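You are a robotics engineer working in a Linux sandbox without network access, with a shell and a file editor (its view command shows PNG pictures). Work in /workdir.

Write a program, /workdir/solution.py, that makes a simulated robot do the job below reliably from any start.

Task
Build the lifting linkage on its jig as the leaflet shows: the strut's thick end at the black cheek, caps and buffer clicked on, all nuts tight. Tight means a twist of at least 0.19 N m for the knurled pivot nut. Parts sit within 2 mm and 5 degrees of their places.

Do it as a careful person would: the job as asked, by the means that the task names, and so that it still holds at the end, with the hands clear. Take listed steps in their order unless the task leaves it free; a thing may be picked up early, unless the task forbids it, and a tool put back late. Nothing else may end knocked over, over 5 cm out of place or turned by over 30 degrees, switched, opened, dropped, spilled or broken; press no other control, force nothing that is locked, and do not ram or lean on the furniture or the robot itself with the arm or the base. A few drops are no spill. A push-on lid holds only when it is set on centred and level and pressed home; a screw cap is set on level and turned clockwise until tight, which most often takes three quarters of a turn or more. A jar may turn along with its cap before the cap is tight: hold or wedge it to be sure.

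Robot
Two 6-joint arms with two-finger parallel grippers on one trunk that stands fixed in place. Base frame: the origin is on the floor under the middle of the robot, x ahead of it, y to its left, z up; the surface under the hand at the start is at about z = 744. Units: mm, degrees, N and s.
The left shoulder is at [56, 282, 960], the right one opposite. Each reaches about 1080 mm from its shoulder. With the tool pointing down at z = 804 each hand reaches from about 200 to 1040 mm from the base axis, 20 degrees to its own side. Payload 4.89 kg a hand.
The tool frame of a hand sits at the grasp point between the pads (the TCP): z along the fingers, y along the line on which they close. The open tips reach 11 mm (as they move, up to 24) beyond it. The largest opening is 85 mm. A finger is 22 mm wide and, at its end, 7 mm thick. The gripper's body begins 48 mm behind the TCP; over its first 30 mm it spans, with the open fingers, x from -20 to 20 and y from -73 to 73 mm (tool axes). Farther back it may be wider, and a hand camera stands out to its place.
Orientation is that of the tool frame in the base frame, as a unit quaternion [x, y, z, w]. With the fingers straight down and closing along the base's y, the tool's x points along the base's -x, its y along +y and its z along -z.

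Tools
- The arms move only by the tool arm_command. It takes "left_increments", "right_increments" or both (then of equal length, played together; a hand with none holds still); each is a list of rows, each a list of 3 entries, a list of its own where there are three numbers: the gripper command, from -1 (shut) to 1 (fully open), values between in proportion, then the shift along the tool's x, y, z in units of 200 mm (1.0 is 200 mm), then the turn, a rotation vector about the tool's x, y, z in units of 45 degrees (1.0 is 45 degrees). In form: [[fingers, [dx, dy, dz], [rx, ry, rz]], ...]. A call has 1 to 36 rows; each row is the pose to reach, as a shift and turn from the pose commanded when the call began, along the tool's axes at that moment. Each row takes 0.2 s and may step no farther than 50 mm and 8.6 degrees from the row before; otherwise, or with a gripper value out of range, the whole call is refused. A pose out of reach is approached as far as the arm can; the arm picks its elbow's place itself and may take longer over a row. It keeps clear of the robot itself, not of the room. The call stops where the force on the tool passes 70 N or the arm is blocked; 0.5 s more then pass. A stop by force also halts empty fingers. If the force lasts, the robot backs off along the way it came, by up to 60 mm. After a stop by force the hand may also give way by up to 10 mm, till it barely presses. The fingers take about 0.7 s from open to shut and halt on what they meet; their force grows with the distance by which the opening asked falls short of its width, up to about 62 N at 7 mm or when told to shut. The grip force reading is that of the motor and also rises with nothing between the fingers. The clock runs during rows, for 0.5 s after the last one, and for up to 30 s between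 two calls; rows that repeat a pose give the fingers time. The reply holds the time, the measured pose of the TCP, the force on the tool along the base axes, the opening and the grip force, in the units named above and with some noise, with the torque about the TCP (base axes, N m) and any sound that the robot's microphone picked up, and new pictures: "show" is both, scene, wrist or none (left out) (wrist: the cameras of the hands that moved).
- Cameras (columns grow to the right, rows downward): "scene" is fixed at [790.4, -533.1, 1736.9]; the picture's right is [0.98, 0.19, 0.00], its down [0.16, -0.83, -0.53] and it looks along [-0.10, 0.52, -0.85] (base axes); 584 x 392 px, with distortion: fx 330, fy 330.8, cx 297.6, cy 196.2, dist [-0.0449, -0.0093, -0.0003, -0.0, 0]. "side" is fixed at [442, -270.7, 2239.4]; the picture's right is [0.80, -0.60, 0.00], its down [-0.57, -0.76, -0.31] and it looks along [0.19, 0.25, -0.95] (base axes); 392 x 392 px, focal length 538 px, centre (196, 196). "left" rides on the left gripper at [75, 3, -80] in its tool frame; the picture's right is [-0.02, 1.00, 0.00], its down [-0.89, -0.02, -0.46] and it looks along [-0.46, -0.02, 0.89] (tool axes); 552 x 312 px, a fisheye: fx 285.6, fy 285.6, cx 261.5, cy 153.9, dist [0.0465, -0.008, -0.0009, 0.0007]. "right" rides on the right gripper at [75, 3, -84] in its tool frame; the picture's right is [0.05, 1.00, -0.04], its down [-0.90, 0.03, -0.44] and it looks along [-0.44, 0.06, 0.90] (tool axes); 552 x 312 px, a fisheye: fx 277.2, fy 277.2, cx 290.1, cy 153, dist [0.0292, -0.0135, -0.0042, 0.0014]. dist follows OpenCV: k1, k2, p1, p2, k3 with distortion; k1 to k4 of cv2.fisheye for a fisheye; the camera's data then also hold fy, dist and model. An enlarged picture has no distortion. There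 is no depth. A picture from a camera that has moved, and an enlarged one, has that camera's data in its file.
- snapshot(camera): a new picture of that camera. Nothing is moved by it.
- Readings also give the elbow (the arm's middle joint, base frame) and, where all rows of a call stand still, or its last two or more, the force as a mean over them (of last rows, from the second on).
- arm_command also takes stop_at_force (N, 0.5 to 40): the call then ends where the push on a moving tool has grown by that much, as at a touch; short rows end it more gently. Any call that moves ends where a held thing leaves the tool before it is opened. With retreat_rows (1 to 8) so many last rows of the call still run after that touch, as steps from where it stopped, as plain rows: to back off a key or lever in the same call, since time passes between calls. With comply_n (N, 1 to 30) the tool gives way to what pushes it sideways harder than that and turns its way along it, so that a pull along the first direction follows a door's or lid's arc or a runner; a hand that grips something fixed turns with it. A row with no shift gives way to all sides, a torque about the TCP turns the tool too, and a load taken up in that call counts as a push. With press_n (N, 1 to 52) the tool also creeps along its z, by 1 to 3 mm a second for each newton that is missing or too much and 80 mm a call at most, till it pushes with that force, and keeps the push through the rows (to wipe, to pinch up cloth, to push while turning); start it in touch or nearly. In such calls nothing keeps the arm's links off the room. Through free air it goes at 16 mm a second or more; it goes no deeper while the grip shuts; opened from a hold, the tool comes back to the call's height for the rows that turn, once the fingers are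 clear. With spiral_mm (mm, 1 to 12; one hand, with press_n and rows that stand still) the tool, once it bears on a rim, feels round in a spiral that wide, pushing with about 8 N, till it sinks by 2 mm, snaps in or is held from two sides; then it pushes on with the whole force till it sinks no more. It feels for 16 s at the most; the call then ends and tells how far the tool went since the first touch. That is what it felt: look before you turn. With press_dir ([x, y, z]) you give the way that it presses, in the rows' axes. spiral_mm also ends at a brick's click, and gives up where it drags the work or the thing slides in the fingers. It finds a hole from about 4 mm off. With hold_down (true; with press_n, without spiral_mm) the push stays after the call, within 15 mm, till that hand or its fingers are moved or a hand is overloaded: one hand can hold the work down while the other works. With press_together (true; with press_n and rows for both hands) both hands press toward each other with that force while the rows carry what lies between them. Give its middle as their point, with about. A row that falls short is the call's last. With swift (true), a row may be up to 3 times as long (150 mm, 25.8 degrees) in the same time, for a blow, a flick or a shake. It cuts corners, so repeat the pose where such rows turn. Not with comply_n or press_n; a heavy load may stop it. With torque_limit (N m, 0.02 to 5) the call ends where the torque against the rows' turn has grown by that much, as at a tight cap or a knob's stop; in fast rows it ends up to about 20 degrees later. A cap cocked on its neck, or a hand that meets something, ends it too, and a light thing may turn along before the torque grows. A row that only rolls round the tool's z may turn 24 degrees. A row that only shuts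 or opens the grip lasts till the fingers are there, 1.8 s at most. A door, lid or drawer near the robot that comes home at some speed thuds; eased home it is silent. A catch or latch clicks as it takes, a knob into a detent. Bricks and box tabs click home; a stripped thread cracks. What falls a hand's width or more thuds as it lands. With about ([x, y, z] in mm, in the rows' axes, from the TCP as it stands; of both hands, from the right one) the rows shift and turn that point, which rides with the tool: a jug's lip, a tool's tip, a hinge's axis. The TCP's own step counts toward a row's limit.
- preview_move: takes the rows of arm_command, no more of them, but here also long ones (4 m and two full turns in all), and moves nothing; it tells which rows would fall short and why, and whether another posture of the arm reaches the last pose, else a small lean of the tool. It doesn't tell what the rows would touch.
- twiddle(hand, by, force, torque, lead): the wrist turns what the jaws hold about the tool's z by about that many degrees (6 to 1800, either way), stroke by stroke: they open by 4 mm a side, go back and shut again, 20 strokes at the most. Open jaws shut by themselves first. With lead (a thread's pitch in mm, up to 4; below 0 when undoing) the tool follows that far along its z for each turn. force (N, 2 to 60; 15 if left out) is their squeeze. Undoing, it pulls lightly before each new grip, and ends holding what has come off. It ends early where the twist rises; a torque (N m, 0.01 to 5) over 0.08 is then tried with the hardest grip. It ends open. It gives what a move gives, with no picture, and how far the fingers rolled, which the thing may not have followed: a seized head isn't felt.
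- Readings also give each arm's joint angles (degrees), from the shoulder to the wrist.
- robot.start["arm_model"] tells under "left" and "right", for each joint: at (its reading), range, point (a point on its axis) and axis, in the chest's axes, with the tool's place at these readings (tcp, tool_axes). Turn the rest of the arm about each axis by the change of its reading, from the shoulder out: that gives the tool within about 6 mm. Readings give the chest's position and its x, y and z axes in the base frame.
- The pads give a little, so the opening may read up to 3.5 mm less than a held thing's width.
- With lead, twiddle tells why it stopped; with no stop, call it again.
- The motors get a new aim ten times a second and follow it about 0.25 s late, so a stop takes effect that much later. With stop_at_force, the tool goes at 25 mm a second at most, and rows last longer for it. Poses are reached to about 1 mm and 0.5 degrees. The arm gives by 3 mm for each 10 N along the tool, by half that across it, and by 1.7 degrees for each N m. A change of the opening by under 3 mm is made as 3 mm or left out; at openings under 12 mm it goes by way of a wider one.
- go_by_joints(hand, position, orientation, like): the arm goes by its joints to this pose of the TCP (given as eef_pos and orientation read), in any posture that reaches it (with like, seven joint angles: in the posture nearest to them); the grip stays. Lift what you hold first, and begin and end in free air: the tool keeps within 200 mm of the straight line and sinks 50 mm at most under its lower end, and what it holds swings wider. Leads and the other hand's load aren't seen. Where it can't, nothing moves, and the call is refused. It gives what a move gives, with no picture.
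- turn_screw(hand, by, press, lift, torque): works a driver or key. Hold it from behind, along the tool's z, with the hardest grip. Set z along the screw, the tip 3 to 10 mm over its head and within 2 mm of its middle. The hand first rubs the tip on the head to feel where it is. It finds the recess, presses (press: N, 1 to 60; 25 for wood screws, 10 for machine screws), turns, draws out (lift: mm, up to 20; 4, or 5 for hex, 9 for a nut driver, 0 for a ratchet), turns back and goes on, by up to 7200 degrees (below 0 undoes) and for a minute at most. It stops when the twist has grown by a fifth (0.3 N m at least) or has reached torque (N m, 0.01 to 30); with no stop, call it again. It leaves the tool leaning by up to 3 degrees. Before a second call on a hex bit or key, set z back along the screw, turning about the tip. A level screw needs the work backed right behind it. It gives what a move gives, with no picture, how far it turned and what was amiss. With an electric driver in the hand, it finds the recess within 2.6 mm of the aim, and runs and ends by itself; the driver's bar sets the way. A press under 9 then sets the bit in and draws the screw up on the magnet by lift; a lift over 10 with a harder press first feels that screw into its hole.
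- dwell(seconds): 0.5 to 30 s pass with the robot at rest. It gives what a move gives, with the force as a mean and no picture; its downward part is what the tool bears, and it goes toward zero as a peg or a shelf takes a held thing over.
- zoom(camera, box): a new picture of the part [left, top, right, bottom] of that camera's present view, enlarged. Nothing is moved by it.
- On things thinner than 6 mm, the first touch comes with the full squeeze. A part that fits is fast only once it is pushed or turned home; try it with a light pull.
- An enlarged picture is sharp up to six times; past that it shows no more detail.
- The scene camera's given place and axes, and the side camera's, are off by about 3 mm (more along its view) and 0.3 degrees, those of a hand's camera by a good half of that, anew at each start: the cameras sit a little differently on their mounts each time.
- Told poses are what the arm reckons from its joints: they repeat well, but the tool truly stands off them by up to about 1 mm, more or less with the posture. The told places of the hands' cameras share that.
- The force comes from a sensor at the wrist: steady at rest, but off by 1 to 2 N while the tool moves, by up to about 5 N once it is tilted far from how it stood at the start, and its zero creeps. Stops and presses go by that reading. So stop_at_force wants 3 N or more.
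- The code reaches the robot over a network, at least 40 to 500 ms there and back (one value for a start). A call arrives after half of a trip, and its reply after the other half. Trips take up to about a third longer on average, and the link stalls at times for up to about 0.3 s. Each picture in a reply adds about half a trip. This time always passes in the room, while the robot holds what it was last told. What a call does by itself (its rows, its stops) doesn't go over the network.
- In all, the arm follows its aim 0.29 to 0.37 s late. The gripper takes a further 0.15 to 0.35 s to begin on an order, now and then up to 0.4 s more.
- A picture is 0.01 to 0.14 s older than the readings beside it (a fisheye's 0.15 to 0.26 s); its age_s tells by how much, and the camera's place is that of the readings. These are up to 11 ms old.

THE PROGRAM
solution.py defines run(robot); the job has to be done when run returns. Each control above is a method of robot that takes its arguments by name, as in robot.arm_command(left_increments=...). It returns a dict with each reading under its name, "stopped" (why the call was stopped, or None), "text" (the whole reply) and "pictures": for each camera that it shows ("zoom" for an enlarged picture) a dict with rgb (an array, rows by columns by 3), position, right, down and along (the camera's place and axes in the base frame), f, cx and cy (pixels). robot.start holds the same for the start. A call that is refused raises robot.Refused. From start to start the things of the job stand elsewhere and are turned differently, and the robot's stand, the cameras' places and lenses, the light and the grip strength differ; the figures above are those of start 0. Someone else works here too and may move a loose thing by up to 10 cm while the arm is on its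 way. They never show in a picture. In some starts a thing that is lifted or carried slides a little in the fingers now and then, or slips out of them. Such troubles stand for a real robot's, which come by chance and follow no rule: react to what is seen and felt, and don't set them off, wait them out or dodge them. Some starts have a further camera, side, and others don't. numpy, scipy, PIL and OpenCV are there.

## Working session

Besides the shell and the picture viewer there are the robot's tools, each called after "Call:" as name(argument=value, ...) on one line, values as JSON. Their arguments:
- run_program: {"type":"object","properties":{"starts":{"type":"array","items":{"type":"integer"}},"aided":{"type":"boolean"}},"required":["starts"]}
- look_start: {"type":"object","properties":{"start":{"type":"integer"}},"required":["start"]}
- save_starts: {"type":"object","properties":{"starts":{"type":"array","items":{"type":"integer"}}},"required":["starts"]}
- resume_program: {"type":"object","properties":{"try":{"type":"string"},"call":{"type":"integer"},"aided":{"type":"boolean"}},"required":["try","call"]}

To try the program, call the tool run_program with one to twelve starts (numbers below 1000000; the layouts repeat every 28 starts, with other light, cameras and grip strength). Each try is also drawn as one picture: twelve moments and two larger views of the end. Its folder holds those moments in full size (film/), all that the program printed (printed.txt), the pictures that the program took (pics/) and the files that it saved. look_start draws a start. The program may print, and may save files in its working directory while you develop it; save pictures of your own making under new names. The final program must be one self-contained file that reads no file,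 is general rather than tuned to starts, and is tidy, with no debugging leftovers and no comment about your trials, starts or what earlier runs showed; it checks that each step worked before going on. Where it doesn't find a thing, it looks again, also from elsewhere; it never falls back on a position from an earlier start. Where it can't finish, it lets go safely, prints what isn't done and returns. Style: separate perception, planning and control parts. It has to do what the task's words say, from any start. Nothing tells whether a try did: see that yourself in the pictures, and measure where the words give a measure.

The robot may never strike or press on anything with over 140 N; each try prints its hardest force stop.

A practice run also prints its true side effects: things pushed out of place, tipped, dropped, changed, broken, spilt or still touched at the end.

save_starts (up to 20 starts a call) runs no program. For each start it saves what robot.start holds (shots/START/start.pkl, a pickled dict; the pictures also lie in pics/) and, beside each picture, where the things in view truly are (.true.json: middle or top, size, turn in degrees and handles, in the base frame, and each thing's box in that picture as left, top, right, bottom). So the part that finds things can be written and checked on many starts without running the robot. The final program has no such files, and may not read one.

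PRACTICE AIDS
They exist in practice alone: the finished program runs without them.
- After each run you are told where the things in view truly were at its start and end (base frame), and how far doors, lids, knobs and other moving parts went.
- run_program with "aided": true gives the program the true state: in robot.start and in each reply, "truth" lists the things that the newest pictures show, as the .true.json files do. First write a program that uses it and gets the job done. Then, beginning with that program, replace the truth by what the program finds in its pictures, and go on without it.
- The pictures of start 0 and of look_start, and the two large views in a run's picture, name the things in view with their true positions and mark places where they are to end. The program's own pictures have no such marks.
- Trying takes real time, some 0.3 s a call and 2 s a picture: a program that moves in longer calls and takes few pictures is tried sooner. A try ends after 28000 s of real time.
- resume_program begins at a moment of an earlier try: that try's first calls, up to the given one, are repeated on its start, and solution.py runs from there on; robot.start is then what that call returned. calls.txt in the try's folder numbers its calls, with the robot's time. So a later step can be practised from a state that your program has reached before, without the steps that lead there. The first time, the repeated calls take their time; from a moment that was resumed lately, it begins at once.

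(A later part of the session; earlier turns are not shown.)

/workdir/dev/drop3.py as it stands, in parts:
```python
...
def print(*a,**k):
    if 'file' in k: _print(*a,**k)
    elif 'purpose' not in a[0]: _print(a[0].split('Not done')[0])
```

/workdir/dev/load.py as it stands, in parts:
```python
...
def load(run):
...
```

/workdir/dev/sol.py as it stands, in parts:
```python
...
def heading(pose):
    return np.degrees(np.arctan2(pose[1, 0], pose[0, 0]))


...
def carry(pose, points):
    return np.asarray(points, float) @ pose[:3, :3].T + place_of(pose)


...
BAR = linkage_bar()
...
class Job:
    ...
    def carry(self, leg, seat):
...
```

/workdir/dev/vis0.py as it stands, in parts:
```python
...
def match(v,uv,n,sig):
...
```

View /workdir/view/a.png

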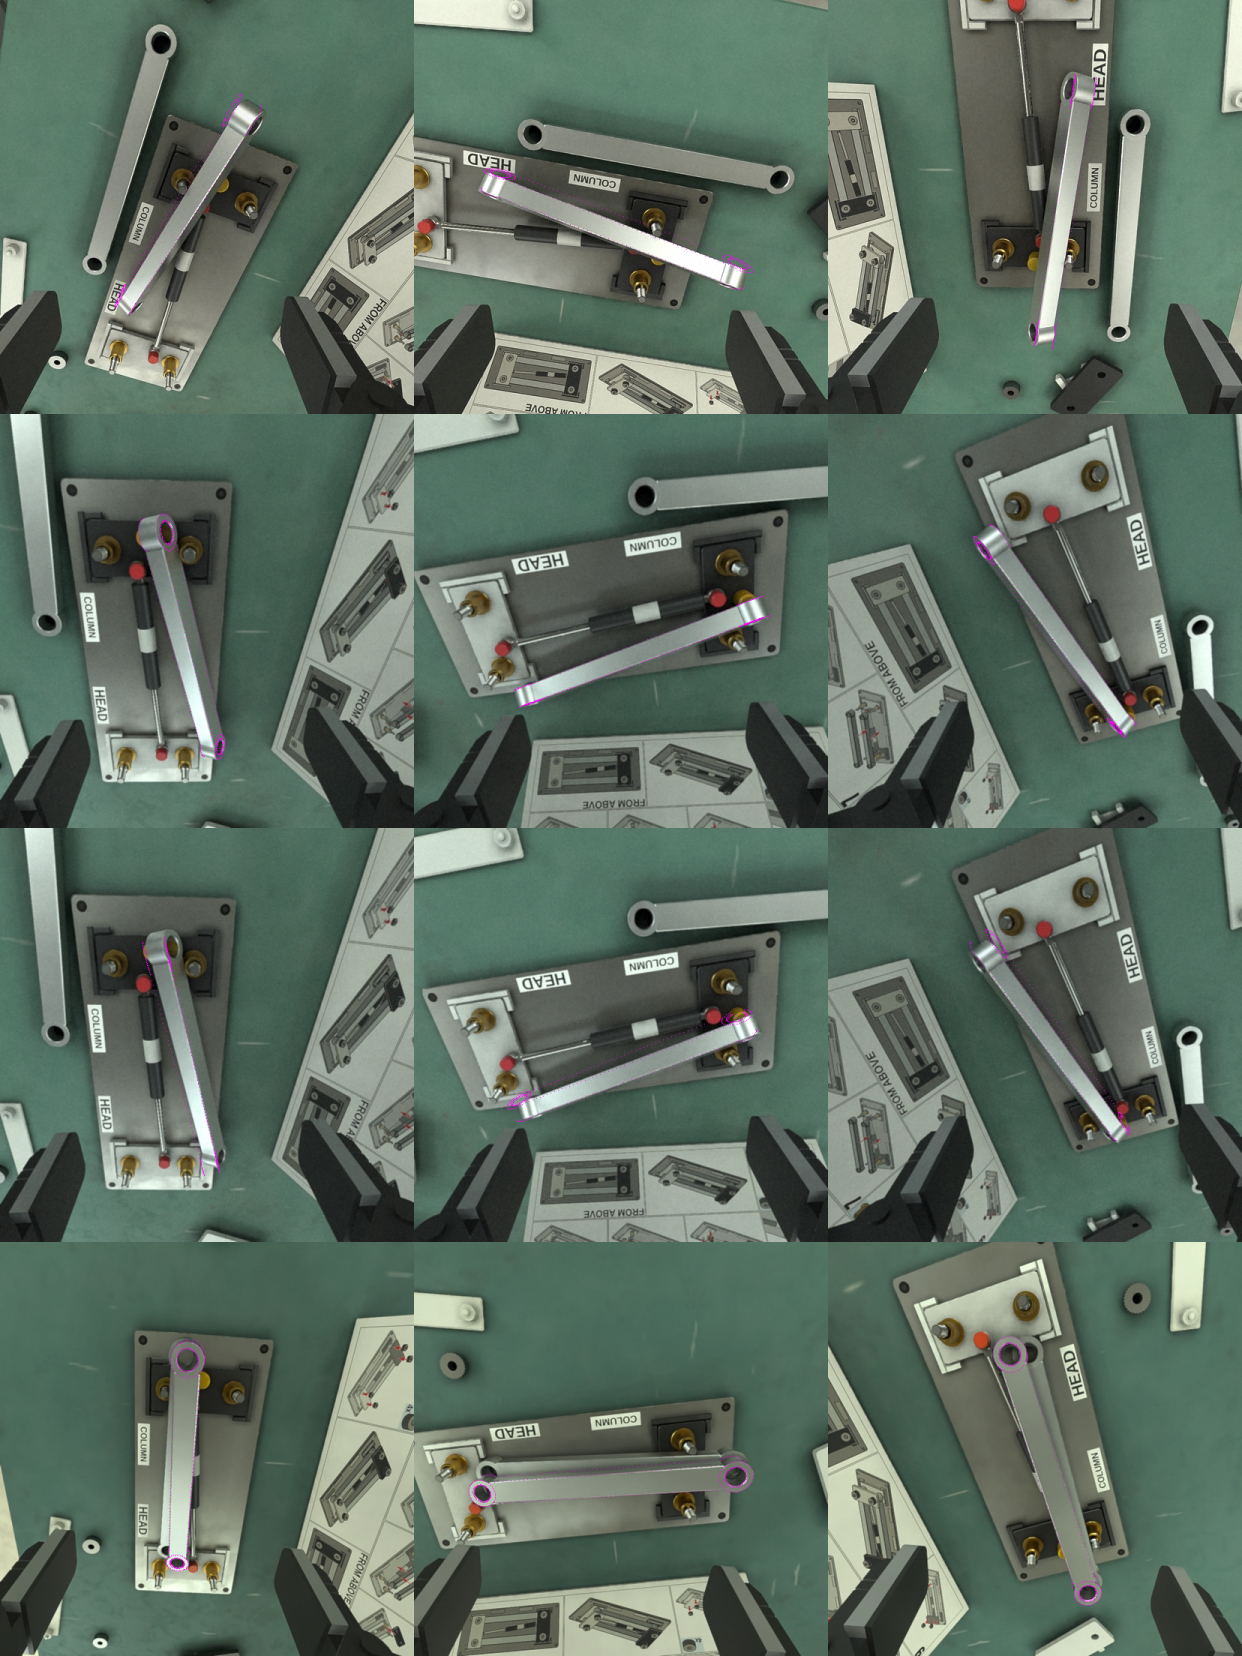

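```bash
cd /workdir/dev && python3 showfit.py 053_start24 2 1.2 283 289 && cat src/45_planner.py
```

```text
@dataclass
class Leg:
    """One carry: a hand takes a part by a grasp and brings it to its seat or to a stop on the way."""
    part: Part
    side: str
    grasp: Grasp
    taken_as: np.ndarray            # the symmetry under which the part is taken
    goal: np.ndarray                # the pose to which the part, taken so, is brought
    is_last: bool
    cost: float


class Planner:
    """Chooses hands, grasps, stops and ways that are within reach and clear of other things."""

    STOP_COST = 12.0
    SEAT_WEIGHT = 1.5               # an awkward hold does more harm at the seat than elsewhere

    def __init__(self, scene, reaches):
        self.scene, self.reaches = scene, reaches

    def _hold_cost(self, side, tool, grasp, others, most_lean):
        lean = np.degrees(np.arccos(np.clip(-tool[2, 2], -1, 1)))
        if lean > most_lean or tool[0, 0] > 0.7:
            return np.inf
        spare = self.reaches[side].spare(hovering(tool))
        if spare < 5:
            return np.inf
        points = carry(tool, grasp.points)
        gaps = others.distance(np.vstack([points, points + 5 * UP, points + 14 * UP]))
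        if gaps.min() < 0.4 or self.scene.over_ground(points).min() < -1:
            return np.inf
        beside = gaps[len(points):]
        return (lean / 8 + (lean / 14) ** 2 + 1.5 * (1 + tool[0, 0]) ** 2 + 40 / spare + grasp.cost / 2
                + 12 * np.exp(-beside.min() / 1.5) + 0.05 * np.exp(-beside / 6).sum())

    def _costs(self, part, pose, most_lean=52.0):
        """For each hand, grasp and symmetry, the cost of holding the part at this pose."""
        kind = part.kind
        others = (self.scene.solids(without=part) + self.scene.felt).near(place_of(pose), 130)
        return np.array([[self._hold_cost(side, pose @ symmetry @ grasp.tool, grasp, others, most_lean)
                          for symmetry in kind.symmetries]
                         for side, grasp in product(self.reaches, kind.grasps)])

    def _stops(self, part, toward, on_jig):
        """Poses in which the part can be set down: some between the arms, some on its way to a point."""
        scene, kind = self.scene, part.kind
        others, stops = scene.solids(without=part), []
        headings = [0] if kind.is_round else [heading(part.pose), heading(scene.jig), heading(scene.jig) + 90]
        places = carry(scene.jig, lattice(np.r_[-600:601:20], np.r_[-320:161:20], [0]))
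        shared = np.array([min(toward[0], 700), 0, toward[2]])
        lying = [raised(turn(x=roll), -carry(turn(x=roll), kind.skin)[:, 2].min()) for roll in kind.rolls]
        for aim, angle in product((shared, (place_of(part.pose) + toward) / 2), headings):
            chosen = []
            for x, y, _ in places[norm((places - aim) * (1, 1.5, 0), axis=1).argsort()]:
                if len(chosen) * len(headings) >= 5:
                    break
                spot = shift(x, y) @ turn(z=angle)
                floor = scene.floor_under(carry(spot, kind.footing))
                taken = any(norm(place_of(other)[:2] - (x, y)) < 50 for other in chosen)
                if taken or floor is None or floor > scene.bench and not on_jig:
                    continue
                points = carry(raised(spot, floor - kind.skin[:, 2].min()), kind.skin)
                points[:, 2] = points[:, 2].clip(floor + 9)
                if others.distance(points).min() > 8 and scene.over_ground(points).min() > 0:
                    chosen.append(raised(spot, floor))
            stops += chosen
        return [stop @ pose for stop, pose in product(stops, lying)]

    def next_leg(self, part, goal):
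        """The first carry of the cheapest way to the goal; without a goal, to the bare bench."""
        kind = part.kind
        if part.is_toppled:
            return self._righting_leg(part)
        here = self._costs(part, part.pose)
        ends, there, onward = [], [], []
        if goal is not None:
            ends = [goal, *(self.scene.jig @ bridge for bridge in STRUT_BRIDGES if kind is STRUT)]
            there = [self._costs(part, end, 25.0 if kind is NUT else 52.0) for end in ends]
            there[0] *= self.SEAT_WEIGHT
            onward = [0.0] + [self.STOP_COST] * (len(ends) - 1)
        if not there or (here.min(1) + there[0].min(1)).min() > here.min() + there[0].min() + self.STOP_COST:
            stops = self._stops(part, place_of(part.pose if goal is None else goal), goal is not None)
            ends += stops
            there += [self._costs(part, stop) for stop in stops]
            onward += [0.0 if goal is None else np.inf] * len(stops)
        if not ends:
            return None
        holding, onward = np.min(there, axis=2), np.array(onward)
        for _ in range(3):
            to_go = (holding + onward[:, None]).min(0)
            onward = np.minimum(onward, (holding + to_go).min(1) + self.STOP_COST)
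        totals = here.min(1) + holding + onward[:, None]
        end, hold = np.unravel_index(totals.argmin(), totals.shape)
        if np.isinf(totals[end, hold]):
            return None
        side, grasp = list(product(self.reaches, kind.grasps))[hold]
        return Leg(part, side, grasp, kind.symmetries[here[hold].argmin()],
                   ends[end] @ kind.symmetries[there[end][hold].argmin()],
                   goal is not None and end == 0, totals[end, hold])

    def best_leg(self, parts, goal=None):
        """The next carry of the one among these parts that is easiest to bring to the goal."""
        legs = filter(None, (self.next_leg(part, goal) for part in parts))
        return min(legs, key=lambda leg: leg.cost + norm(place_of(leg.goal) - leg.part.middle) / 120,
                   default=None)

    def _toppled_grasps(self, part):
        """Grasps of a round part that lies on its side or its head: across it, or by its two ends."""
        kind, width, axis = part.kind, part.kind.grasps[0].width, part.pose[:3, 2]
        waist = lattice([0], [0], np.arange(0, 26, 0.5))
        waist = waist[abs(kind.solids.distance(waist + (width / 2, 0, 0))) < 0.2]
        yaws = np.degrees(np.arctan2(axis[1], axis[0])) + np.arange(0, 360, 20 if axis[2] < -0.99 else 180)
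        foot, fingers = shift(*part.middle[:2], part.points[:, 2].min()), finger_points(width + 2)
        slack = 7 + (2 * kind.radius - width if axis[2] < -0.5 else 0)
        for yaw, pitch, aside, height in product(yaws, range(-36, 55, 9), range(-9, 10, 3), (1.5, 5, 11)):
            tool = (inv(part.pose) @ foot @ turn(z=yaw)
                    @ tool_pose((aside, 0, height + 11 * abs(np.sin(np.radians(pitch)))), 0, pitch)
                    @ shift(z=-tip_reach(width)))
            x, _, z = carry(inv(tool), waist).T
            covered = np.sum((abs(x) < 10.5) & (z < tip_reach(width) - 0.5)) / 2
            if covered >= 3 and kind.solids.distance(carry(tool, fingers)).min() > 0.9:
                yield Grasp(tool, width, 60 / covered, slack)
        length, (x, y, _) = kind.edges[:, 2].max(), part.pose[2, :3]
        for depth in (4, -width / 6):
            yield from grasps((0, 0, length / 2), length, -99, (-90, 90), (0, 20), depth, 20 - depth,
                              turn(z=np.degrees(np.arctan2(y, x))) @ turn(y=90))

    def _open_spots(self, part):
        """Three places on the bench with much room around them, not too far from this part."""
        scene, spots = self.scene, []
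        places = lattice(np.r_[480:821:20], np.r_[-640:641:20], [scene.bench])
        merit = (sample(scene.free_room(part), places[:, :2] - scene.corner).clip(0, 90)
                 - norm(places - part.middle, axis=1) / 12)
        for _ in range(3):
            spots.append(places[merit.argmax()])
            merit[norm(places - spots[-1], axis=1) < 50] = -np.inf
        return spots

    def _righting_leg(self, part):
        """A carry that turns a part from its head on to its side, or from its side on to its foot."""
        scene, best = self.scene, None
        wanted, leeway = (0, 8) if tilt_of(part.pose) < 135 else (90, 3)
        others, plain = scene.solids(without=part) + scene.felt, part.kind.grasps[0]
        spots, holds = self._open_spots(part), list(self._toppled_grasps(part))

        def cost_of(side, tool, grasp):
            return self._hold_cost(side, tool, grasp, others.near(place_of(tool), 130), 55)

        for side in self.reaches:
            ends = []
            for pitch in (-38, -30, -20, 0, 20, 30, 38, 46, 54):
                tools = [tool_pose(spot, yaw, pitch) for spot in spots for yaw in range(-90, 91, 30)]
                tools = [raised(tool, scene.bench + 1 - carry(tool, plain.points)[:, 2].min())
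                         for tool in tools]
                ends.append(min(((cost_of(side, tool, plain), tool) for tool in tools), key=itemgetter(0)))
            for grasp in holds:
                taking = cost_of(side, part.pose @ grasp.tool, grasp)
                for setting, tool in ends if np.isfinite(taking) else ():
                    goal = tool @ inv(grasp.tool)
                    fall = carry(goal, part.kind.skin)[:, 2].min() - scene.bench
                    cost = (taking + setting + self.STOP_COST + max(fall, 0) ** 2 / 4
                            + ((tilt_of(goal) - wanted) / leeway) ** 2)
                    if cost < (best.cost if best else np.inf):
                        best = Leg(part, side, grasp, np.eye(4), raised(goal, max(-fall, 0)), False, cost)
        return best

    def push(self, part, point, opening):
        """The hand and the tool pose that bear on just this point of a part, be it with the fingertips' edge."""
        others = self.scene.solids(without=part).near(point, 130)
        tools = [tool_pose(point, yaw, pitch) @ shift(10 * np.sign(pitch), 0, -tip_reach(opening))
                 for yaw in range(0, 360, 15) for pitch in (0, -8, 8, -16, 16)]
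        touch = Grasp(np.eye(4), opening, 0.0)
        cost, side, tool = min(((self._hold_cost(side, raised(tool, 1), touch, others, 90), side, tool)
                                for side, tool in product(self.reaches, tools)), key=itemgetter(0))
        return (side, tool) if np.isfinite(cost) else None

    def stroke(self, side, part, pose, grasp):
        """The angles between which a hand can turn a nut that it holds at this pose."""
        others = self.scene.solids(without=part).near(place_of(pose), 130)

        def farthest(way):
            for angle in range(5, 180, 5):
                tool = pose @ turn(z=way * angle) @ grasp.tool
                if tool[0, 0] > 0.35 or np.isinf(self._hold_cost(side, tool, grasp, others, 90)):
                    break
            return way * (angle - 5)

        first, last = farthest(1), farthest(-1)
        excess = max(first - last - 176, 0) / 2
        return first - excess, last + excess

    def way_out(self, part, tool, grasp):
        """The level shift after which the held part can rise without catching on another thing."""
        others = self.scene.solids(without=part).near(place_of(part.pose), part.kind.radius + 60)
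        points = np.vstack([part.points, carry(tool, finger_points(grasp.width))]) + 1.5 * UP
        allowed = others.distance(points).clip(None, 2.5) - 0.7

        def overlap(slide):
            steps = [slide / 2] + [slide + height * UP for height in range(0, 41, 4)]
            return max((allowed - others.distance(points + step)).max() for step in steps)

        stay = np.zeros(3)
        if overlap(stay) <= 0:
            return stay
        return min([stay, *slides((6, 12, 20, 30, 45))],
                   key=lambda slide: max(overlap(slide), 0) + norm(slide) / 40)

    def drag(self, part):
        """A hand, its pose on top of a part that no grasp gets at, and a shift that draws it into the open."""
        scene = self.scene
        touch = self.push(part, np.r_[part.middle[:2], part.points[:, 2].max()], 0)
        if touch is None:
            return None
        side, tool = touch
        others = scene.solids(without=part).near(part.middle, part.kind.radius + 100)
        points = np.vstack([part.points, carry(tool, finger_points(0))]) + 3 * UP
        allowed = others.distance(points).clip(None, 2.5) - 0.7

        def is_open(slide):
            return (all((others.distance(points + share * slide) > allowed).all() for share in np.r_[0.1:1:10j])
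                    and sample(scene.leeway, (part.points + slide)[:, :2] - scene.corner).min() > 15
                    and self.reaches[side].spare(hovering(moved(tool, slide))) > 5)

        def closeness(slide):
            return np.exp(-others.distance(points + slide) / 15).mean() + norm(slide) / 2000

        slide = min(filter(is_open, slides((15, 25, 40, 60))), key=closeness, default=None)
        return None if slide is None else (side, tool, slide)

    def route(self, side, start, end):
        """Corners of a way for an empty hand, above all parts and round taller things."""
        points = finger_points(50)[::3]
        hang = max(pose[2, 3] - carry(pose, points)[:, 2].min() for pose in (start, end))
        level = self.scene.jig[2, 3] + 70 + hang
        above = [raised(pose, max(0.0, level - pose[2, 3])) for pose in (start, end)]

        def fault(corners):
            path = path_through(corners, 30)
            return (sum(self.scene.over_ground(carry(pose, points)).min() < 10 for pose in path)
                    + sum(self.reaches[side].spare(pose) < 0 for pose in path))

        options = [above]
        for back in (40, 80, 140, 200) if fault(above) else ():
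            options.append([above[0], *(moved(pose, (-back, 0, 0)) for pose in above), above[1]])
        return [*min(options, key=fault), end]

    def _bends(self, side, start, end, toll):
        """The tool poses at the bends of the cheapest way over this map of costs."""
        ends = np.array([place_of(start), place_of(end)])
        spans = [np.arange(low - 120, high + 121, 35) for low, high in np.sort(ends[:, :2], axis=0).T]
        middle = raised(between(start, end, 0.5), 40)
        places = [place for place in lattice(*spans, [middle[2, 3]])
                  if self.reaches[side].spare(moved(middle, place - place_of(middle))) > 25]
        nodes = np.vstack([ends, *places])[:, :2] - self.scene.corner
        nodes = nodes[(np.arange(len(nodes)) < 2) | (sample(self.scene.room, nodes) > 10)]
        ways = nodes - nodes[:, None]
        costs = sum(sample(toll, nodes[:, None] + share * ways) for share in np.arange(0.5, 32) / 32)
        before = dijkstra(costs * norm(ways, axis=2) + 100, indices=1, return_predecessors=True)[1]
        chain = [0]
        while before[chain[-1]] >= 0:
            chain.append(before[chain[-1]])
        gone = np.cumsum(norm(np.diff(nodes[chain], axis=0), axis=1))
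        bends = [between(start, end, length / gone[-1]) for length in gone[:-1]]
        for bend, node in zip(bends, chain[1:]):
            bend[:2, 3] = nodes[node] + self.scene.corner
        return bends

    def carrying_route(self, side, start, end, part, hold):
        """A way to above the end that keeps the held part low, and off other things as far as it can."""
        scene, kind = self.scene, part.kind
        heights = scene.heights(part)
        toll = (1 + 3 * np.exp(-scene.free_room(part) / 20) + 40 * np.exp(-scene.leeway.clip(0) / 35)
                + cv2.GaussianBlur(heights, (0, 0), 8 + kind.radius / 8) / 6)
        bends = self._bends(side, start, end, toll) if kind.radius < 100 else []
        path = [start, start, *path_through([start, *bends, end], 22)]
        clear = np.maximum(cv2.dilate(heights, np.ones((21, 21))) + kind.sag + kind.radius / 12, 31)
        points = np.vstack([finger_points(50)[::2], carry(hold, kind.skin)])
        levels = []
        for pose in path:
            x, y, z = carry(pose, points).T
            levels.append(pose[2, 3] + (sample(clear, np.c_[x, y] - scene.corner) + scene.bench - z).max())
        levels[-1] = max(levels[-1], end[2, 3])
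        levels = ndimage.grey_dilation(levels, structure=[-36, -18, 0, 0, 0, -18, -36])
        return [raised(pose, level - pose[2, 3]) for pose, level in zip(path, levels)]
```

View /workdir/view/a.png

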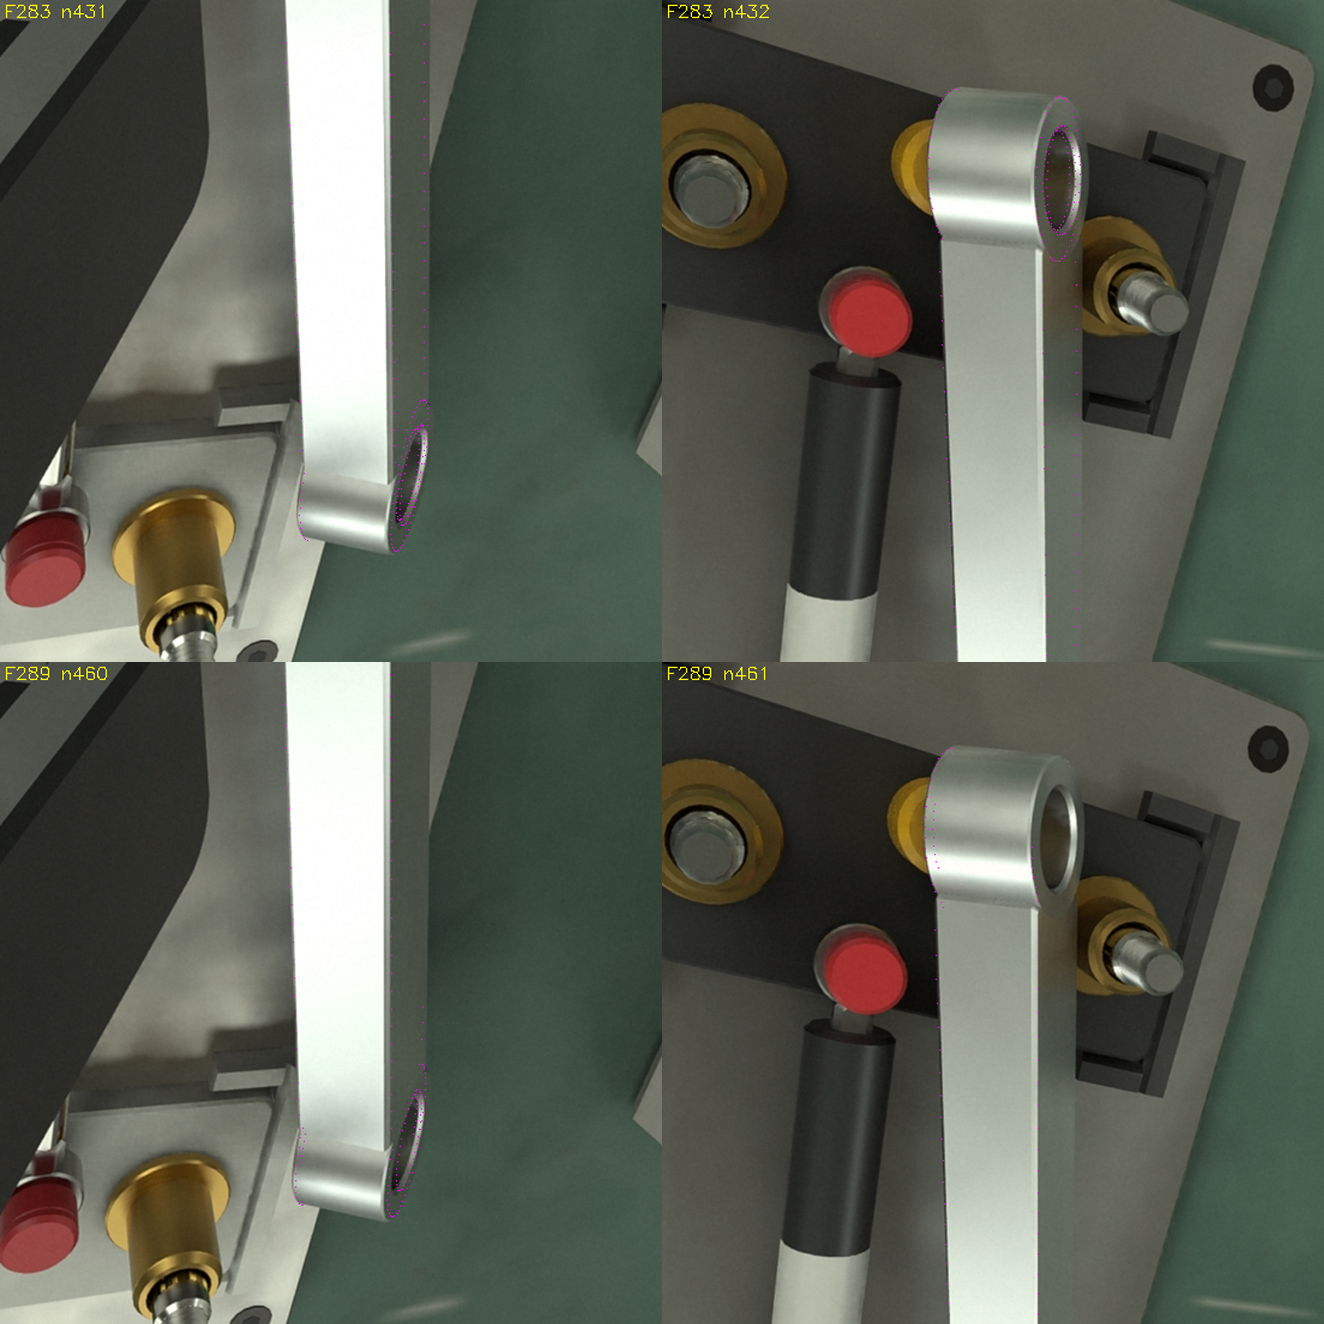

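```bash
cd /workdir/dev && cat src/10_geometry.py | sed -n 1,191p; grep -l "linkage bar" ../runs/*/log.txt | wc -l; ls ../runs | tr '\n' ' ' | cut -c1-3000; df -h /workdir | tail -1
```

```text
"""Builds the lifting linkage on its jig, in the order that the leaflet shows.

Perception fits edge models of the parts to pictures from the hands' cameras.
Planning picks a hand, a grasp and, where needed, a place to set a part down in between.
Control moves the hands and does the guarded contacts. The job ties these together.
Units are mm, degrees and N; a pose is a 4 x 4 matrix.
"""
from contextlib import suppress
from dataclasses import dataclass
from functools import cached_property
from itertools import cycle, product
from operator import itemgetter

import cv2
import numpy as np
from numpy.linalg import inv, norm
from scipy import ndimage
from scipy.optimize import least_squares
from scipy.sparse.csgraph import dijkstra
from scipy.spatial.transform import Rotation

# ======================================================================================
# Geometry
# ======================================================================================

UP = np.array([0.0, 0.0, 1.0])


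def shift(x=0.0, y=0.0, z=0.0):
    pose = np.eye(4)
    pose[:3, 3] = x, y, z
    return pose


def turn(x=0.0, y=0.0, z=0.0):
    """The pose of a rotation vector."""
    pose = np.eye(4)
    pose[:3, :3] = cv2.Rodrigues(np.radians([x, y, z], dtype=float))[0]
    return pose


def place_of(pose):
    return pose[:3, 3]


def turn_of(pose):
    return Rotation.from_matrix(pose[:3, :3]).as_rotvec(degrees=True)


def heading(pose):
    return np.degrees(np.arctan2(pose[1, 0], pose[0, 0]))


def angle_between(a, b):
    return np.degrees(np.arctan2(norm(np.cross(a, b)), a @ b))


def tilt_of(pose):
    return angle_between(pose[:3, 2], UP)


def swing(a, b):
    """The shortest rotation vector that takes direction a to direction b."""
    axis = np.cross(a, b)
    return axis / max(norm(axis), 1e-12) * angle_between(a, b)


def moved(pose, by=(0, 0, 0), turned=(0, 0, 0)):
    """The pose turned about its own origin and shifted, both along the outer frame's axes."""
    result = turn(*turned) @ pose
    result[:3, 3] = place_of(pose) + by
    return result


def raised(pose, height):
    return shift(z=height) @ pose


def midway(first, second):
    return moved(first, (place_of(second) - place_of(first)) / 2, turn_of(second @ inv(first)) / 2)


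def carry(pose, points):
    return np.asarray(points, float) @ pose[:3, :3].T + place_of(pose)


def lattice(*axes):
    return np.stack(np.meshgrid(*axes, indexing="ij"), -1).reshape(-1, len(axes)).astype(float)


class Solids:
    """A union of prisms with rounded corners, each given as (pose, half sizes, corner radius)."""

    def __init__(self, prisms=()):
        self.prisms = list(prisms)

    def __add__(self, other):
        return Solids(self.prisms + other.prisms)

    def at(self, pose):
        return Solids((pose @ own, half, corner) for own, half, corner in self.prisms)

    def near(self, point, reach):
        return Solids(p for p in self.prisms if norm(place_of(p[0]) - point) < reach + norm(p[1]))

    @cached_property
    def _arrays(self):
        return [np.array(column, np.float32) for column in zip(*self.prisms)]

    def distance(self, points):
        """The signed distance of each point from the union."""
        if not self.prisms:
            return np.full(len(points), 1e3)
        poses, half, corner = self._arrays
        local = (np.float32(points) - poses[:, None, :3, 3]) @ poses[:, :3, :3]
        x, y, z = np.moveaxis(np.abs(local) - half[:, None], -1, 0)
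        corner = corner[:, None]
        return self._outside(self._outside(x + corner, y + corner) - corner, z).min(0)

    @staticmethod
    def _outside(a, b):
        return np.sqrt(np.maximum(a, 0) ** 2 + np.maximum(b, 0) ** 2) + np.maximum(a, b).clip(None, 0)

    def skin(self, spacing=7.0):
        """Points along the upright faces of the prisms."""
        points = []
        for pose, half, corner in self.prisms:
            grid = lattice(*[np.linspace(-h, h, 2 * int(h / spacing) + 3) for h in half[:2]],
                           np.linspace(-half[2], half[2], int(2 * half[2] / spacing) + 2))
            grid = grid[np.isclose(abs(grid[:, :2]), half[:2]).any(1)]
            core = grid[:, :2].clip(corner - half[:2], half[:2] - corner)
            outward = grid[:, :2] - core
            grid[:, :2] = core + corner * outward / (norm(outward, axis=1, keepdims=True) + 1e-9)
            points.append(carry(pose, grid))
        return np.vstack(points)

    def hide(self, points, eye):
        """Which points cannot be seen from the eye."""
        length = norm(eye - points, axis=1)
        rays = (eye - points) / length[:, None]
        gone = np.full(len(points), 0.8)
        hidden = np.zeros(len(points), bool)
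        while (todo := np.flatnonzero(~hidden & (gone < length))).size:
            gap = self.distance(points[todo] + rays[todo] * gone[todo, None])
            hidden[todo] = gap < -0.25
            gone[todo] += np.maximum(gap, 0.8 + 0.03 * gone[todo].clip(None, 80))
        return hidden


def box(xs, ys, zs, corner=0.0):
    low, high = np.sort(np.array([xs, ys, zs], float)).T
    return Solids([(shift(*(low + high) / 2), (high - low) / 2, corner)])


def post(radius, zs, at=(0, 0)):
    return box(*[(middle - radius, middle + radius) for middle in at], zs, radius)


def union(solids):
    return sum(solids, Solids())


# An edge sample is a row: point (3), tangent (3) and, where the edge is a cylinder's outline,
# the signed radius by which it stands off that point on the cylinder's axis.

def ring(radius, z, at=(0, 0)):
    angles = np.linspace(0, 2 * np.pi, int(20 + 2 * radius), endpoint=False)
    cos, sin, zero = np.cos(angles), np.sin(angles), 0 * angles
    return np.c_[at[0] + radius * cos, at[1] + radius * sin, z + zero, -sin, cos, zero, zero]


def line(start, end, spacing=2.5, radius=0.0):
    span = np.subtract(end, start, dtype=float)
    count = max(3, int(norm(span) / spacing))
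    points = start + np.outer((np.arange(count) + 0.5) / count, span)
    return np.c_[points, np.tile(np.r_[span / norm(span), radius], (count, 1))]


def outline(radius, start, end, spacing=1.5):
    return np.vstack([line(start, end, spacing, sign * radius) for sign in (-1, 1)])


def frame(half_x, half_y, z, at=(0, 0), corner=1.0):
    x, y = half_x - corner, half_y - corner
    sides = [line((-x, s * half_y, z), (x, s * half_y, z)) for s in (-1, 1)]
    sides += [line((s * half_x, -y, z), (s * half_x, y, z)) for s in (-1, 1)]
    return edges_at(shift(*at), np.vstack(sides))


def edges_at(pose, edges):
    return np.c_[carry(pose, edges[:, :3]), edges[:, 3:6] @ pose[:3, :3].T, edges[:, 6]]
102
003_start0 004_start0 006_start2 007_start11 007_start28 007_start5 007_start8 008_start0 008_start1 008_start2 008_start3 008_start4 008_start5 008_start6 008_start7 008_start8 008_start9 009_start2 010_start2 011_start2 012_start2 013_start2 014_start2 015_start2 016_start2 017_start10 017_start12 017_start13 017_start8 018_start0 018_start1 018_start11 018_start14 018_start15 018_start16 018_start3 018_start4 018_start5 018_start6 018_start7 018_start9 019_start1 019_start17 019_start18 019_start19 019_start4 019_start5 019_start6 020_start1 020_start17 020_start18 020_start4 020_start5 020_start6 021_start10 021_start12 021_start13 021_start18 021_start19 021_start2 021_start8 022_start13 023_start1 023_start11 023_start13 023_start18 023_start4 023_start5 023_start6 024_start5 025_start17 025_start29 025_start31 025_start33 025_start36 025_start38 025_start5 026_start5 027_start30 027_start32 027_start33 027_start34 027_start35 027_start37 027_start39 028_start37 029_start37 030_start39 031_start40 031_start41 031_start42 031_start43 031_start44 031_start45 031_start46 032_start34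 033_start34 034_start34 035_start34 036_start34 036_start47 036_start56 036_start57 036_start58 036_start59 036_start61 037_start57 038_start57 039_start57 040_start56 041_start57 041_start60 041_start62 041_start63 041_start64 041_start65 041_start66 042_start67 042_start68 042_start69 042_start70 042_start71 042_start72 042_start73 043_start56 044_start56 045_start74 045_start75 045_start84 045_start85 045_start86 045_start87 045_start89 046_start20 046_start21 046_start22 046_start23 046_start24 046_start25 046_start26 047_start21 047_start22 048_start21 048_start22 048_start49 048_start50 048_start77 048_start78 049_start21 049_start49 049_start77 050_start101 050_start105 050_start77 050_start92 050_start94 050_start96 050_start97 051_start105 051_start27 051_start48 051_start51 051_start52 051_start53 051_start54 052_start0 052_start14 052_start17 052_start21 052_start23 052_start25 052_start6 053_start15 053_start20 053_start23 053_start24 053_start26 053_start3 053_start9 054_start55 054_start76 054_start79 054_start80 054_start81 054_start82 
/dev/vda        252G   21G   61G  26% /
```

```bash
cd /workdir/dev && cat > t33.py <<'E'
from off import *
out=[]
for d in sorted(glob.glob('/workdir/runs/0[3-5]*/')):
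    run=d.split('/')[-2]
    if not os.path.exists(d+'log.txt') or not os.path.exists(d+'state00.pkl'): continue
    L=open(d+'log.txt').read().split('\n')
    try: F=pickle.load(open(d+'fits.pkl','rb'))
    except Exception: continue
    cur=None
    for l in L:
        m=re.match(r'   SUSPECTS (\d+)',l)
        if m: cur=[run,int(m[1]),[]]
        m=re.match(r'   F(\d+) identify',l)
        if m and cur and int(m[1])<len(F) and F[int(m[1])].get('kind')=='linkage bar':
            if not cur[2]: out.append(cur)
            f=F[int(m[1])]; cur[2].append(int(m[1]))
            print(run,cur[1],m[1],carry(f['pose'],BAR.middle).round(),round(heading(f['pose'])),f['pose'][2,:3])
pickle.dump(out,open('bars.pkl','wb'))
E
python3 t33.py
```

```text
036_start57 309 142 [519. 316. 747.] 143 [-0.01  0.03  1.  ]
036_start57 309 143 [547. 405. 754.] 2 [ 0.06 -0.03  1.  ]
036_start57 309 144 [873. 179. 776.] 108 [0.07 0.35 0.93]
036_start57 309 145 [567.  41. 743.] 143 [ 0.02 -0.05  1.  ]
036_start57 358 146 [362. 532. 740.] 108 [-0.04 -0.    1.  ]
036_start57 358 147 [898. 187. 741.] 109 [-0.04  0.05  1.  ]
036_start57 358 148 [562. 183. 753.] 98 [0.02 0.22 0.97]
036_start57 358 149 [748. 102. 751.] 100 [-0.02 -0.01  1.  ]
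036_start57 446 160 [563. 185. 755.] 98 [0.02 0.29 0.96]
036_start57 446 161 [888. 179. 748.] 107 [-0.05  0.41  0.91]
036_start57 446 162 [878. 256. 746.] 108 [ 0.03 -0.57  0.82]
036_start57 446 163 [569. 203. 742.] 97 [-0.07 -0.5   0.86]
036_start57 496 164 [563. 185. 754.] 98 [0.02 0.27 0.96]
036_start57 496 165 [892. 180. 752.] 108 [-0.01  0.09  1.  ]
036_start57 496 166 [879. 254. 750.] 108 [ 0.01 -0.39  0.92]
036_start57 496 167 [571. 195. 747.] 97 [-0.01 -0.56  0.83]
036_start57 546 168 [563. 185. 754.] 98 [0.02 0.26 0.96]
036_start57 546 169 [564. 171. 758.] 97 [0.01 0.24 0.97]
036_start57 546 170 [886. 182. 748.] 107 [0.08 0.49 0.87]
036_start57 546 171 [878. 254. 750.] 107 [ 0.02 -0.65  0.76]
036_start57 596 172 [563. 185. 754.] 98 [0.02 0.24 0.97]
036_start57 596 173 [886. 181. 750.] 106 [-0.09  0.5   0.86]
036_start57 596 174 [879. 254. 746.] 108 [ 0.04 -0.6   0.8 ]
036_start57 596 175 [658.  90. 755.] 100 [-0.08  0.07  0.99]
036_start57 646 176 [563. 185. 755.] 98 [0.02 0.28 0.96]
036_start57 646 177 [888. 180. 746.] 107 [-0.05  0.4   0.91]
036_start57 646 178 [882. 257. 747.] 108 [ 0.06 -0.74  0.67]
036_start57 646 179 [572. 190. 749.] 97 [-0.01 -0.64  0.77]
036_start57 696 180 [563. 185. 755.] 97 [0.02 0.28 0.96]
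036_start57 696 181 [564. 173. 758.] 97 [0.01 0.24 0.97]
036_start57 696 182 [887. 182. 745.] 108 [0.12 0.44 0.89]
036_start57 696 183 [879. 255. 754.] 108 [ 0.   -0.63  0.77]
036_start57 746 184 [563. 185. 755.] 98 [0.02 0.28 0.96]
036_start57 746 185 [887. 182. 746.] 108 [0.12 0.47 0.87]
036_start57 746 186 [881. 258. 747.] 108 [ 0.05 -0.75  0.66]
036_start57 746 187 [753. 380. 765.] 76 [-0.02 -0.    1.  ]
036_start57 796 188 [564. 185. 754.] 98 [0.02 0.3  0.95]
036_start57 796 189 [904. 186. 753.] 109 [-0.04 -0.75  0.66]
036_start57 796 190 [882. 255. 747.] 108 [ 0.06 -0.73  0.68]
036_start57 796 191 [562. 188. 753.] 96 [-0.03  0.33  0.94]
036_start57 846 192 [563. 185. 755.] 98 [0.02 0.28 0.96]
036_start57 846 193 [565. 170. 757.] 97 [0.   0.24 0.97]
036_start57 846 194 [905. 187. 746.] 109 [-0.04 -0.62  0.79]
036_start57 846 195 [878. 253. 751.] 107 [ 0.02 -0.68  0.73]
036_start57 896 196 [563. 185. 754.] 98 [0.02 0.27 0.96]
036_start57 896 197 [898. 188. 740.] 109 [-0.04  0.08  1.  ]
036_start57 896 198 [878. 255. 746.] 107 [ 0.03 -0.54  0.84]
036_start57 896 199 [563. 183. 754.] 98 [0.02 0.35 0.94]
036_start57 946 200 [563. 185. 755.] 98 [0.02 0.28 0.96]
036_start57 946 201 [899. 186. 740.] 109 [-0.02  0.05  1.  ]
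036_start57 946 202 [562. 183. 754.] 98 [0.03 0.34 0.94]
036_start57 946 203 [881. 253. 750.] 109 [ 0.04 -0.66  0.75]
036_start57 996 204 [563. 185. 755.] 98 [0.02 0.28 0.96]
036_start57 996 205 [888. 179. 747.] 108 [-0.05  0.4   0.92]
036_start57 996 206 [878. 255. 753.] 108 [-0.01 -0.61  0.79]
036_start57 996 207 [655.  91. 759.] 99 [0.12 0.15 0.98]
036_start57 1046 208 [563. 185. 755.] 98 [0.02 0.28 0.96]
036_start57 1046 209 [886. 181. 750.] 107 [-0.09  0.47  0.88]
036_start57 1046 210 [573. 185. 748.] 98 [ 0.03 -0.62  0.78]
036_start57 1046 211 [879. 251. 744.] 108 [-0.03 -0.25  0.97]
036_start57 1096 212 [563. 185. 754.] 98 [0.02 0.28 0.96]
036_start57 1096 213 [899. 186. 740.] 109 [-0.02  0.06  1.  ]
036_start57 1096 214 [562. 182. 754.] 98 [0.03 0.35 0.94]
036_start57 1096 215 [882. 254. 747.] 108 [ 0.07 -0.71  0.7 ]
041_start64 344 166 [702.  -9. 742.] 76 [ 0.   -0.01  1.  ]
042_start67 653 278 [690. 109. 754.] 101 [-0.   -0.01  1.  ]
042_start67 710 299 [636.  78. 754.] 111 [-0.    0.04  1.  ]
042_start68 779 316 [500. -47. 750.] 115 [0.   0.01 1.  ]
042_start69 583 238 [ 496. -319.  736.] 86 [0.02 0.33 0.94]
042_start69 583 239 [ 790. -215.  768.] 78 [-0.    0.01  1.  ]
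042_start69 583 240 [ 795. -204.  737.] 71 [ 0.04  1.   -0.05]
042_start69 583 241 [ 791. -215.  768.] 78 [ 0.   -0.02  1.  ]
042_start69 633 242 [ 498. -282.  746.] 86 [0.03 0.26 0.97]
042_start69 633 243 [ 496. -320.  746.] 86 [-0.03  0.27  0.96]
042_start69 633 244 [ 495. -320.  746.] 86 [-0.03  0.26  0.97]
042_start69 633 245 [ 493. -279.  753.] 87 [0.13 0.99 0.08]
042_start69 683 246 [ 498. -282.  737.] 86 [-0.02  0.36  0.93]
042_start69 683 247 [ 496. -318.  736.] 86 [0.02 0.32 0.95]
042_start69 683 248 [ 626. -173.  753.] 75 [ 0.    1.   -0.06]
042_start69 726 258 [ 573. -210.  748.] 77 [-0.    0.02  1.  ]
042_start71 698 292 [ 672. -168.  754.] 82 [-0.   -0.04  1.  ]
042_start73 561 230 [ 787. -119.  781.] 88 [0.02 0.02 1.  ]
048_start21 637 105 [738.  77. 749.] 75 [ 0.   -0.02  1.  ]
050_start105 396 242 [ 869. -125.  773.] 79 [ 0.02 -0.01  1.  ]
051_start51 304 169 [687. 255. 748.] 101 [-0.   -0.06  1.  ]
052_start21 201 53 [715.  83. 749.] 77 [ 0.   -0.02  1.  ]
052_start21 260 72 [687.  91. 749.] 75 [ 0.   -0.01  1.  ]
053_start15 411 305 [700. -89. 753.] 81 [-0.   -0.07  1.  ]
053_start15 440 314 [ 550. -375.  751.] 86 [-0.03  0.27  0.96]
053_start15 440 315 [ 687. -367.  753.] 94 [0.   0.01 1.  ]
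053_start15 440 316 [ 722. -360.  756.] 109 [-0.02  0.02  1.  ]
053_start15 440 317 [ 771. -136.  792.] 72 [ 0.15  0.99 -0.03]
053_start20 503 349 [568. 177. 742.] 80 [-0.   -0.08  1.  ]
053_start20 532 358 [615. 131. 742.] 89 [-0.   -0.03  1.  ]
053_start20 622 377 [ 491. -120.  728.] 87 [-0.02  0.38  0.93]
053_start20 622 378 [747.  46. 787.] 91 [0.27 0.96 0.08]
053_start20 622 379 [801.  37. 756.] 91 [0.22 0.96 0.14]
053_start20 622 380 [ 471. -117.  768.] 78 [-0.26 -0.41  0.88]
053_start23 413 314 [815. 174. 779.] 100 [ 0.12 -0.31  0.94]
053_start23 442 323 [989.  -5. 775.] 162 [ 0.06 -0.15  0.99]
053_start23 442 324 [980. -30. 795.] 152 [-0.08 -0.16  0.98]
053_start23 442 325 [791. -86. 765.] 62 [0.12 0.06 0.99]
053_start23 442 326 [ 670. -126.  735.] 92 [0.02 0.34 0.94]
053_start23 493 327 [980. -30. 795.] 152 [-0.09 -0.08  0.99]
053_start23 493 328 [931. 153. 802.] 57 [0.14 0.09 0.99]
053_start23 493 329 [797. 159. 762.] 114 [-0.18  0.04  0.98]
053_start23 493 330 [919. 161. 799.] 63 [0.11 0.06 0.99]
053_start23 527 333 [988.  -9. 778.] 161 [ 0.04 -0.15  0.99]
053_start23 527 334 [824. 172. 802.] 103 [ 0.13 -0.09  0.99]
053_start23 527 335 [ 865. -103.  769.] 93 [ 0.08 -0.05  1.  ]
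053_start23 527 336 [959. -57. 772.] 137 [ 0.07 -0.13  0.99]
053_start24 381 271 [792.  59. 781.] 104 [0.05 0.23 0.97]
053_start24 410 280 [ 573. -200.  758.] 97 [-0.03  1.   -0.05]
053_start24 410 281 [543. 183. 761.] 131 [ 0.06 -0.01  1.  ]
053_start24 410 282 [802.  57. 775.] 110 [0.03 0.88 0.47]
053_start24 439 285 [ 576. -194.  749.] 97 [-0.03  0.27  0.96]
053_start24 439 286 [547. 186. 759.] 129 [0.05 0.01 1.  ]
053_start24 439 287 [803.  56. 774.] 110 [0.03 0.88 0.47]
053_start24 468 290 [ 576. -193.  742.] 97 [0.02 0.32 0.95]
053_start24 468 291 [547. 186. 764.] 129 [0.09 0.01 1.  ]
053_start24 468 292 [570. 201. 754.] 117 [0.01 0.02 1.  ]
053_start24 468 293 [631. 234. 756.] 91 [-0.15 -0.04  0.99]
053_start24 517 294 [540. 249. 745.] 51 [0.05 0.07 1.  ]
053_start24 517 295 [580. -51. 739.] 67 [0.11 0.11 0.99]
053_start24 517 296 [797.  48. 780.] 110 [ 0.02  1.   -0.05]
053_start24 517 297 [733. -23. 749.] 134 [ 0.02 -0.14  0.99]
053_start24 567 306 [542. 133. 752.] 120 [-0.    0.02  1.  ]
053_start26 383 303 [695. 141. 784.] 161 [-0.21 -0.12  0.97]
053_start26 412 312 [ 573. -168.  739.] 92 [0.03 0.33 0.94]
053_start26 412 313 [756. 109. 784.] 143 [ 0.18  0.96 -0.19]
053_start26 449 323 [644. 337. 751.] 6 [ 0.   -0.02  1.  ]
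053_start26 506 344 [488. 204. 752.] 100 [ 0.   -0.02  1.  ]
053_start26 535 353 [598. 127. 751.] 95 [ 0.   -0.05  1.  ]
053_start3 385 299 [729. 149. 750.] 68 [-0.    0.03  1.  ]
053_start3 416 308 [734. 129. 749.] 72 [-0.    0.01  1.  ]
053_start3 447 317 [718.  81. 750.] 81 [-0.   -0.07  1.  ]
053_start3 505 338 [668. 122. 750.] 81 [-0.   -0.07  1.  ]
053_start3 535 347 [723.  37. 750.] 78 [-0.   -0.03  1.  ]
053_start9 401 304 [650. -22. 748.] 103 [-0.   -0.1   0.99]
053_start9 432 313 [731. -51. 773.] 167 [-0.16 -0.07  0.98]
053_start9 502 334 [671. -56. 747.] 84 [-0.   -0.03  1.  ]
053_start9 533 343 [681. -78. 748.] 89 [ 0.   -0.09  1.  ]
```

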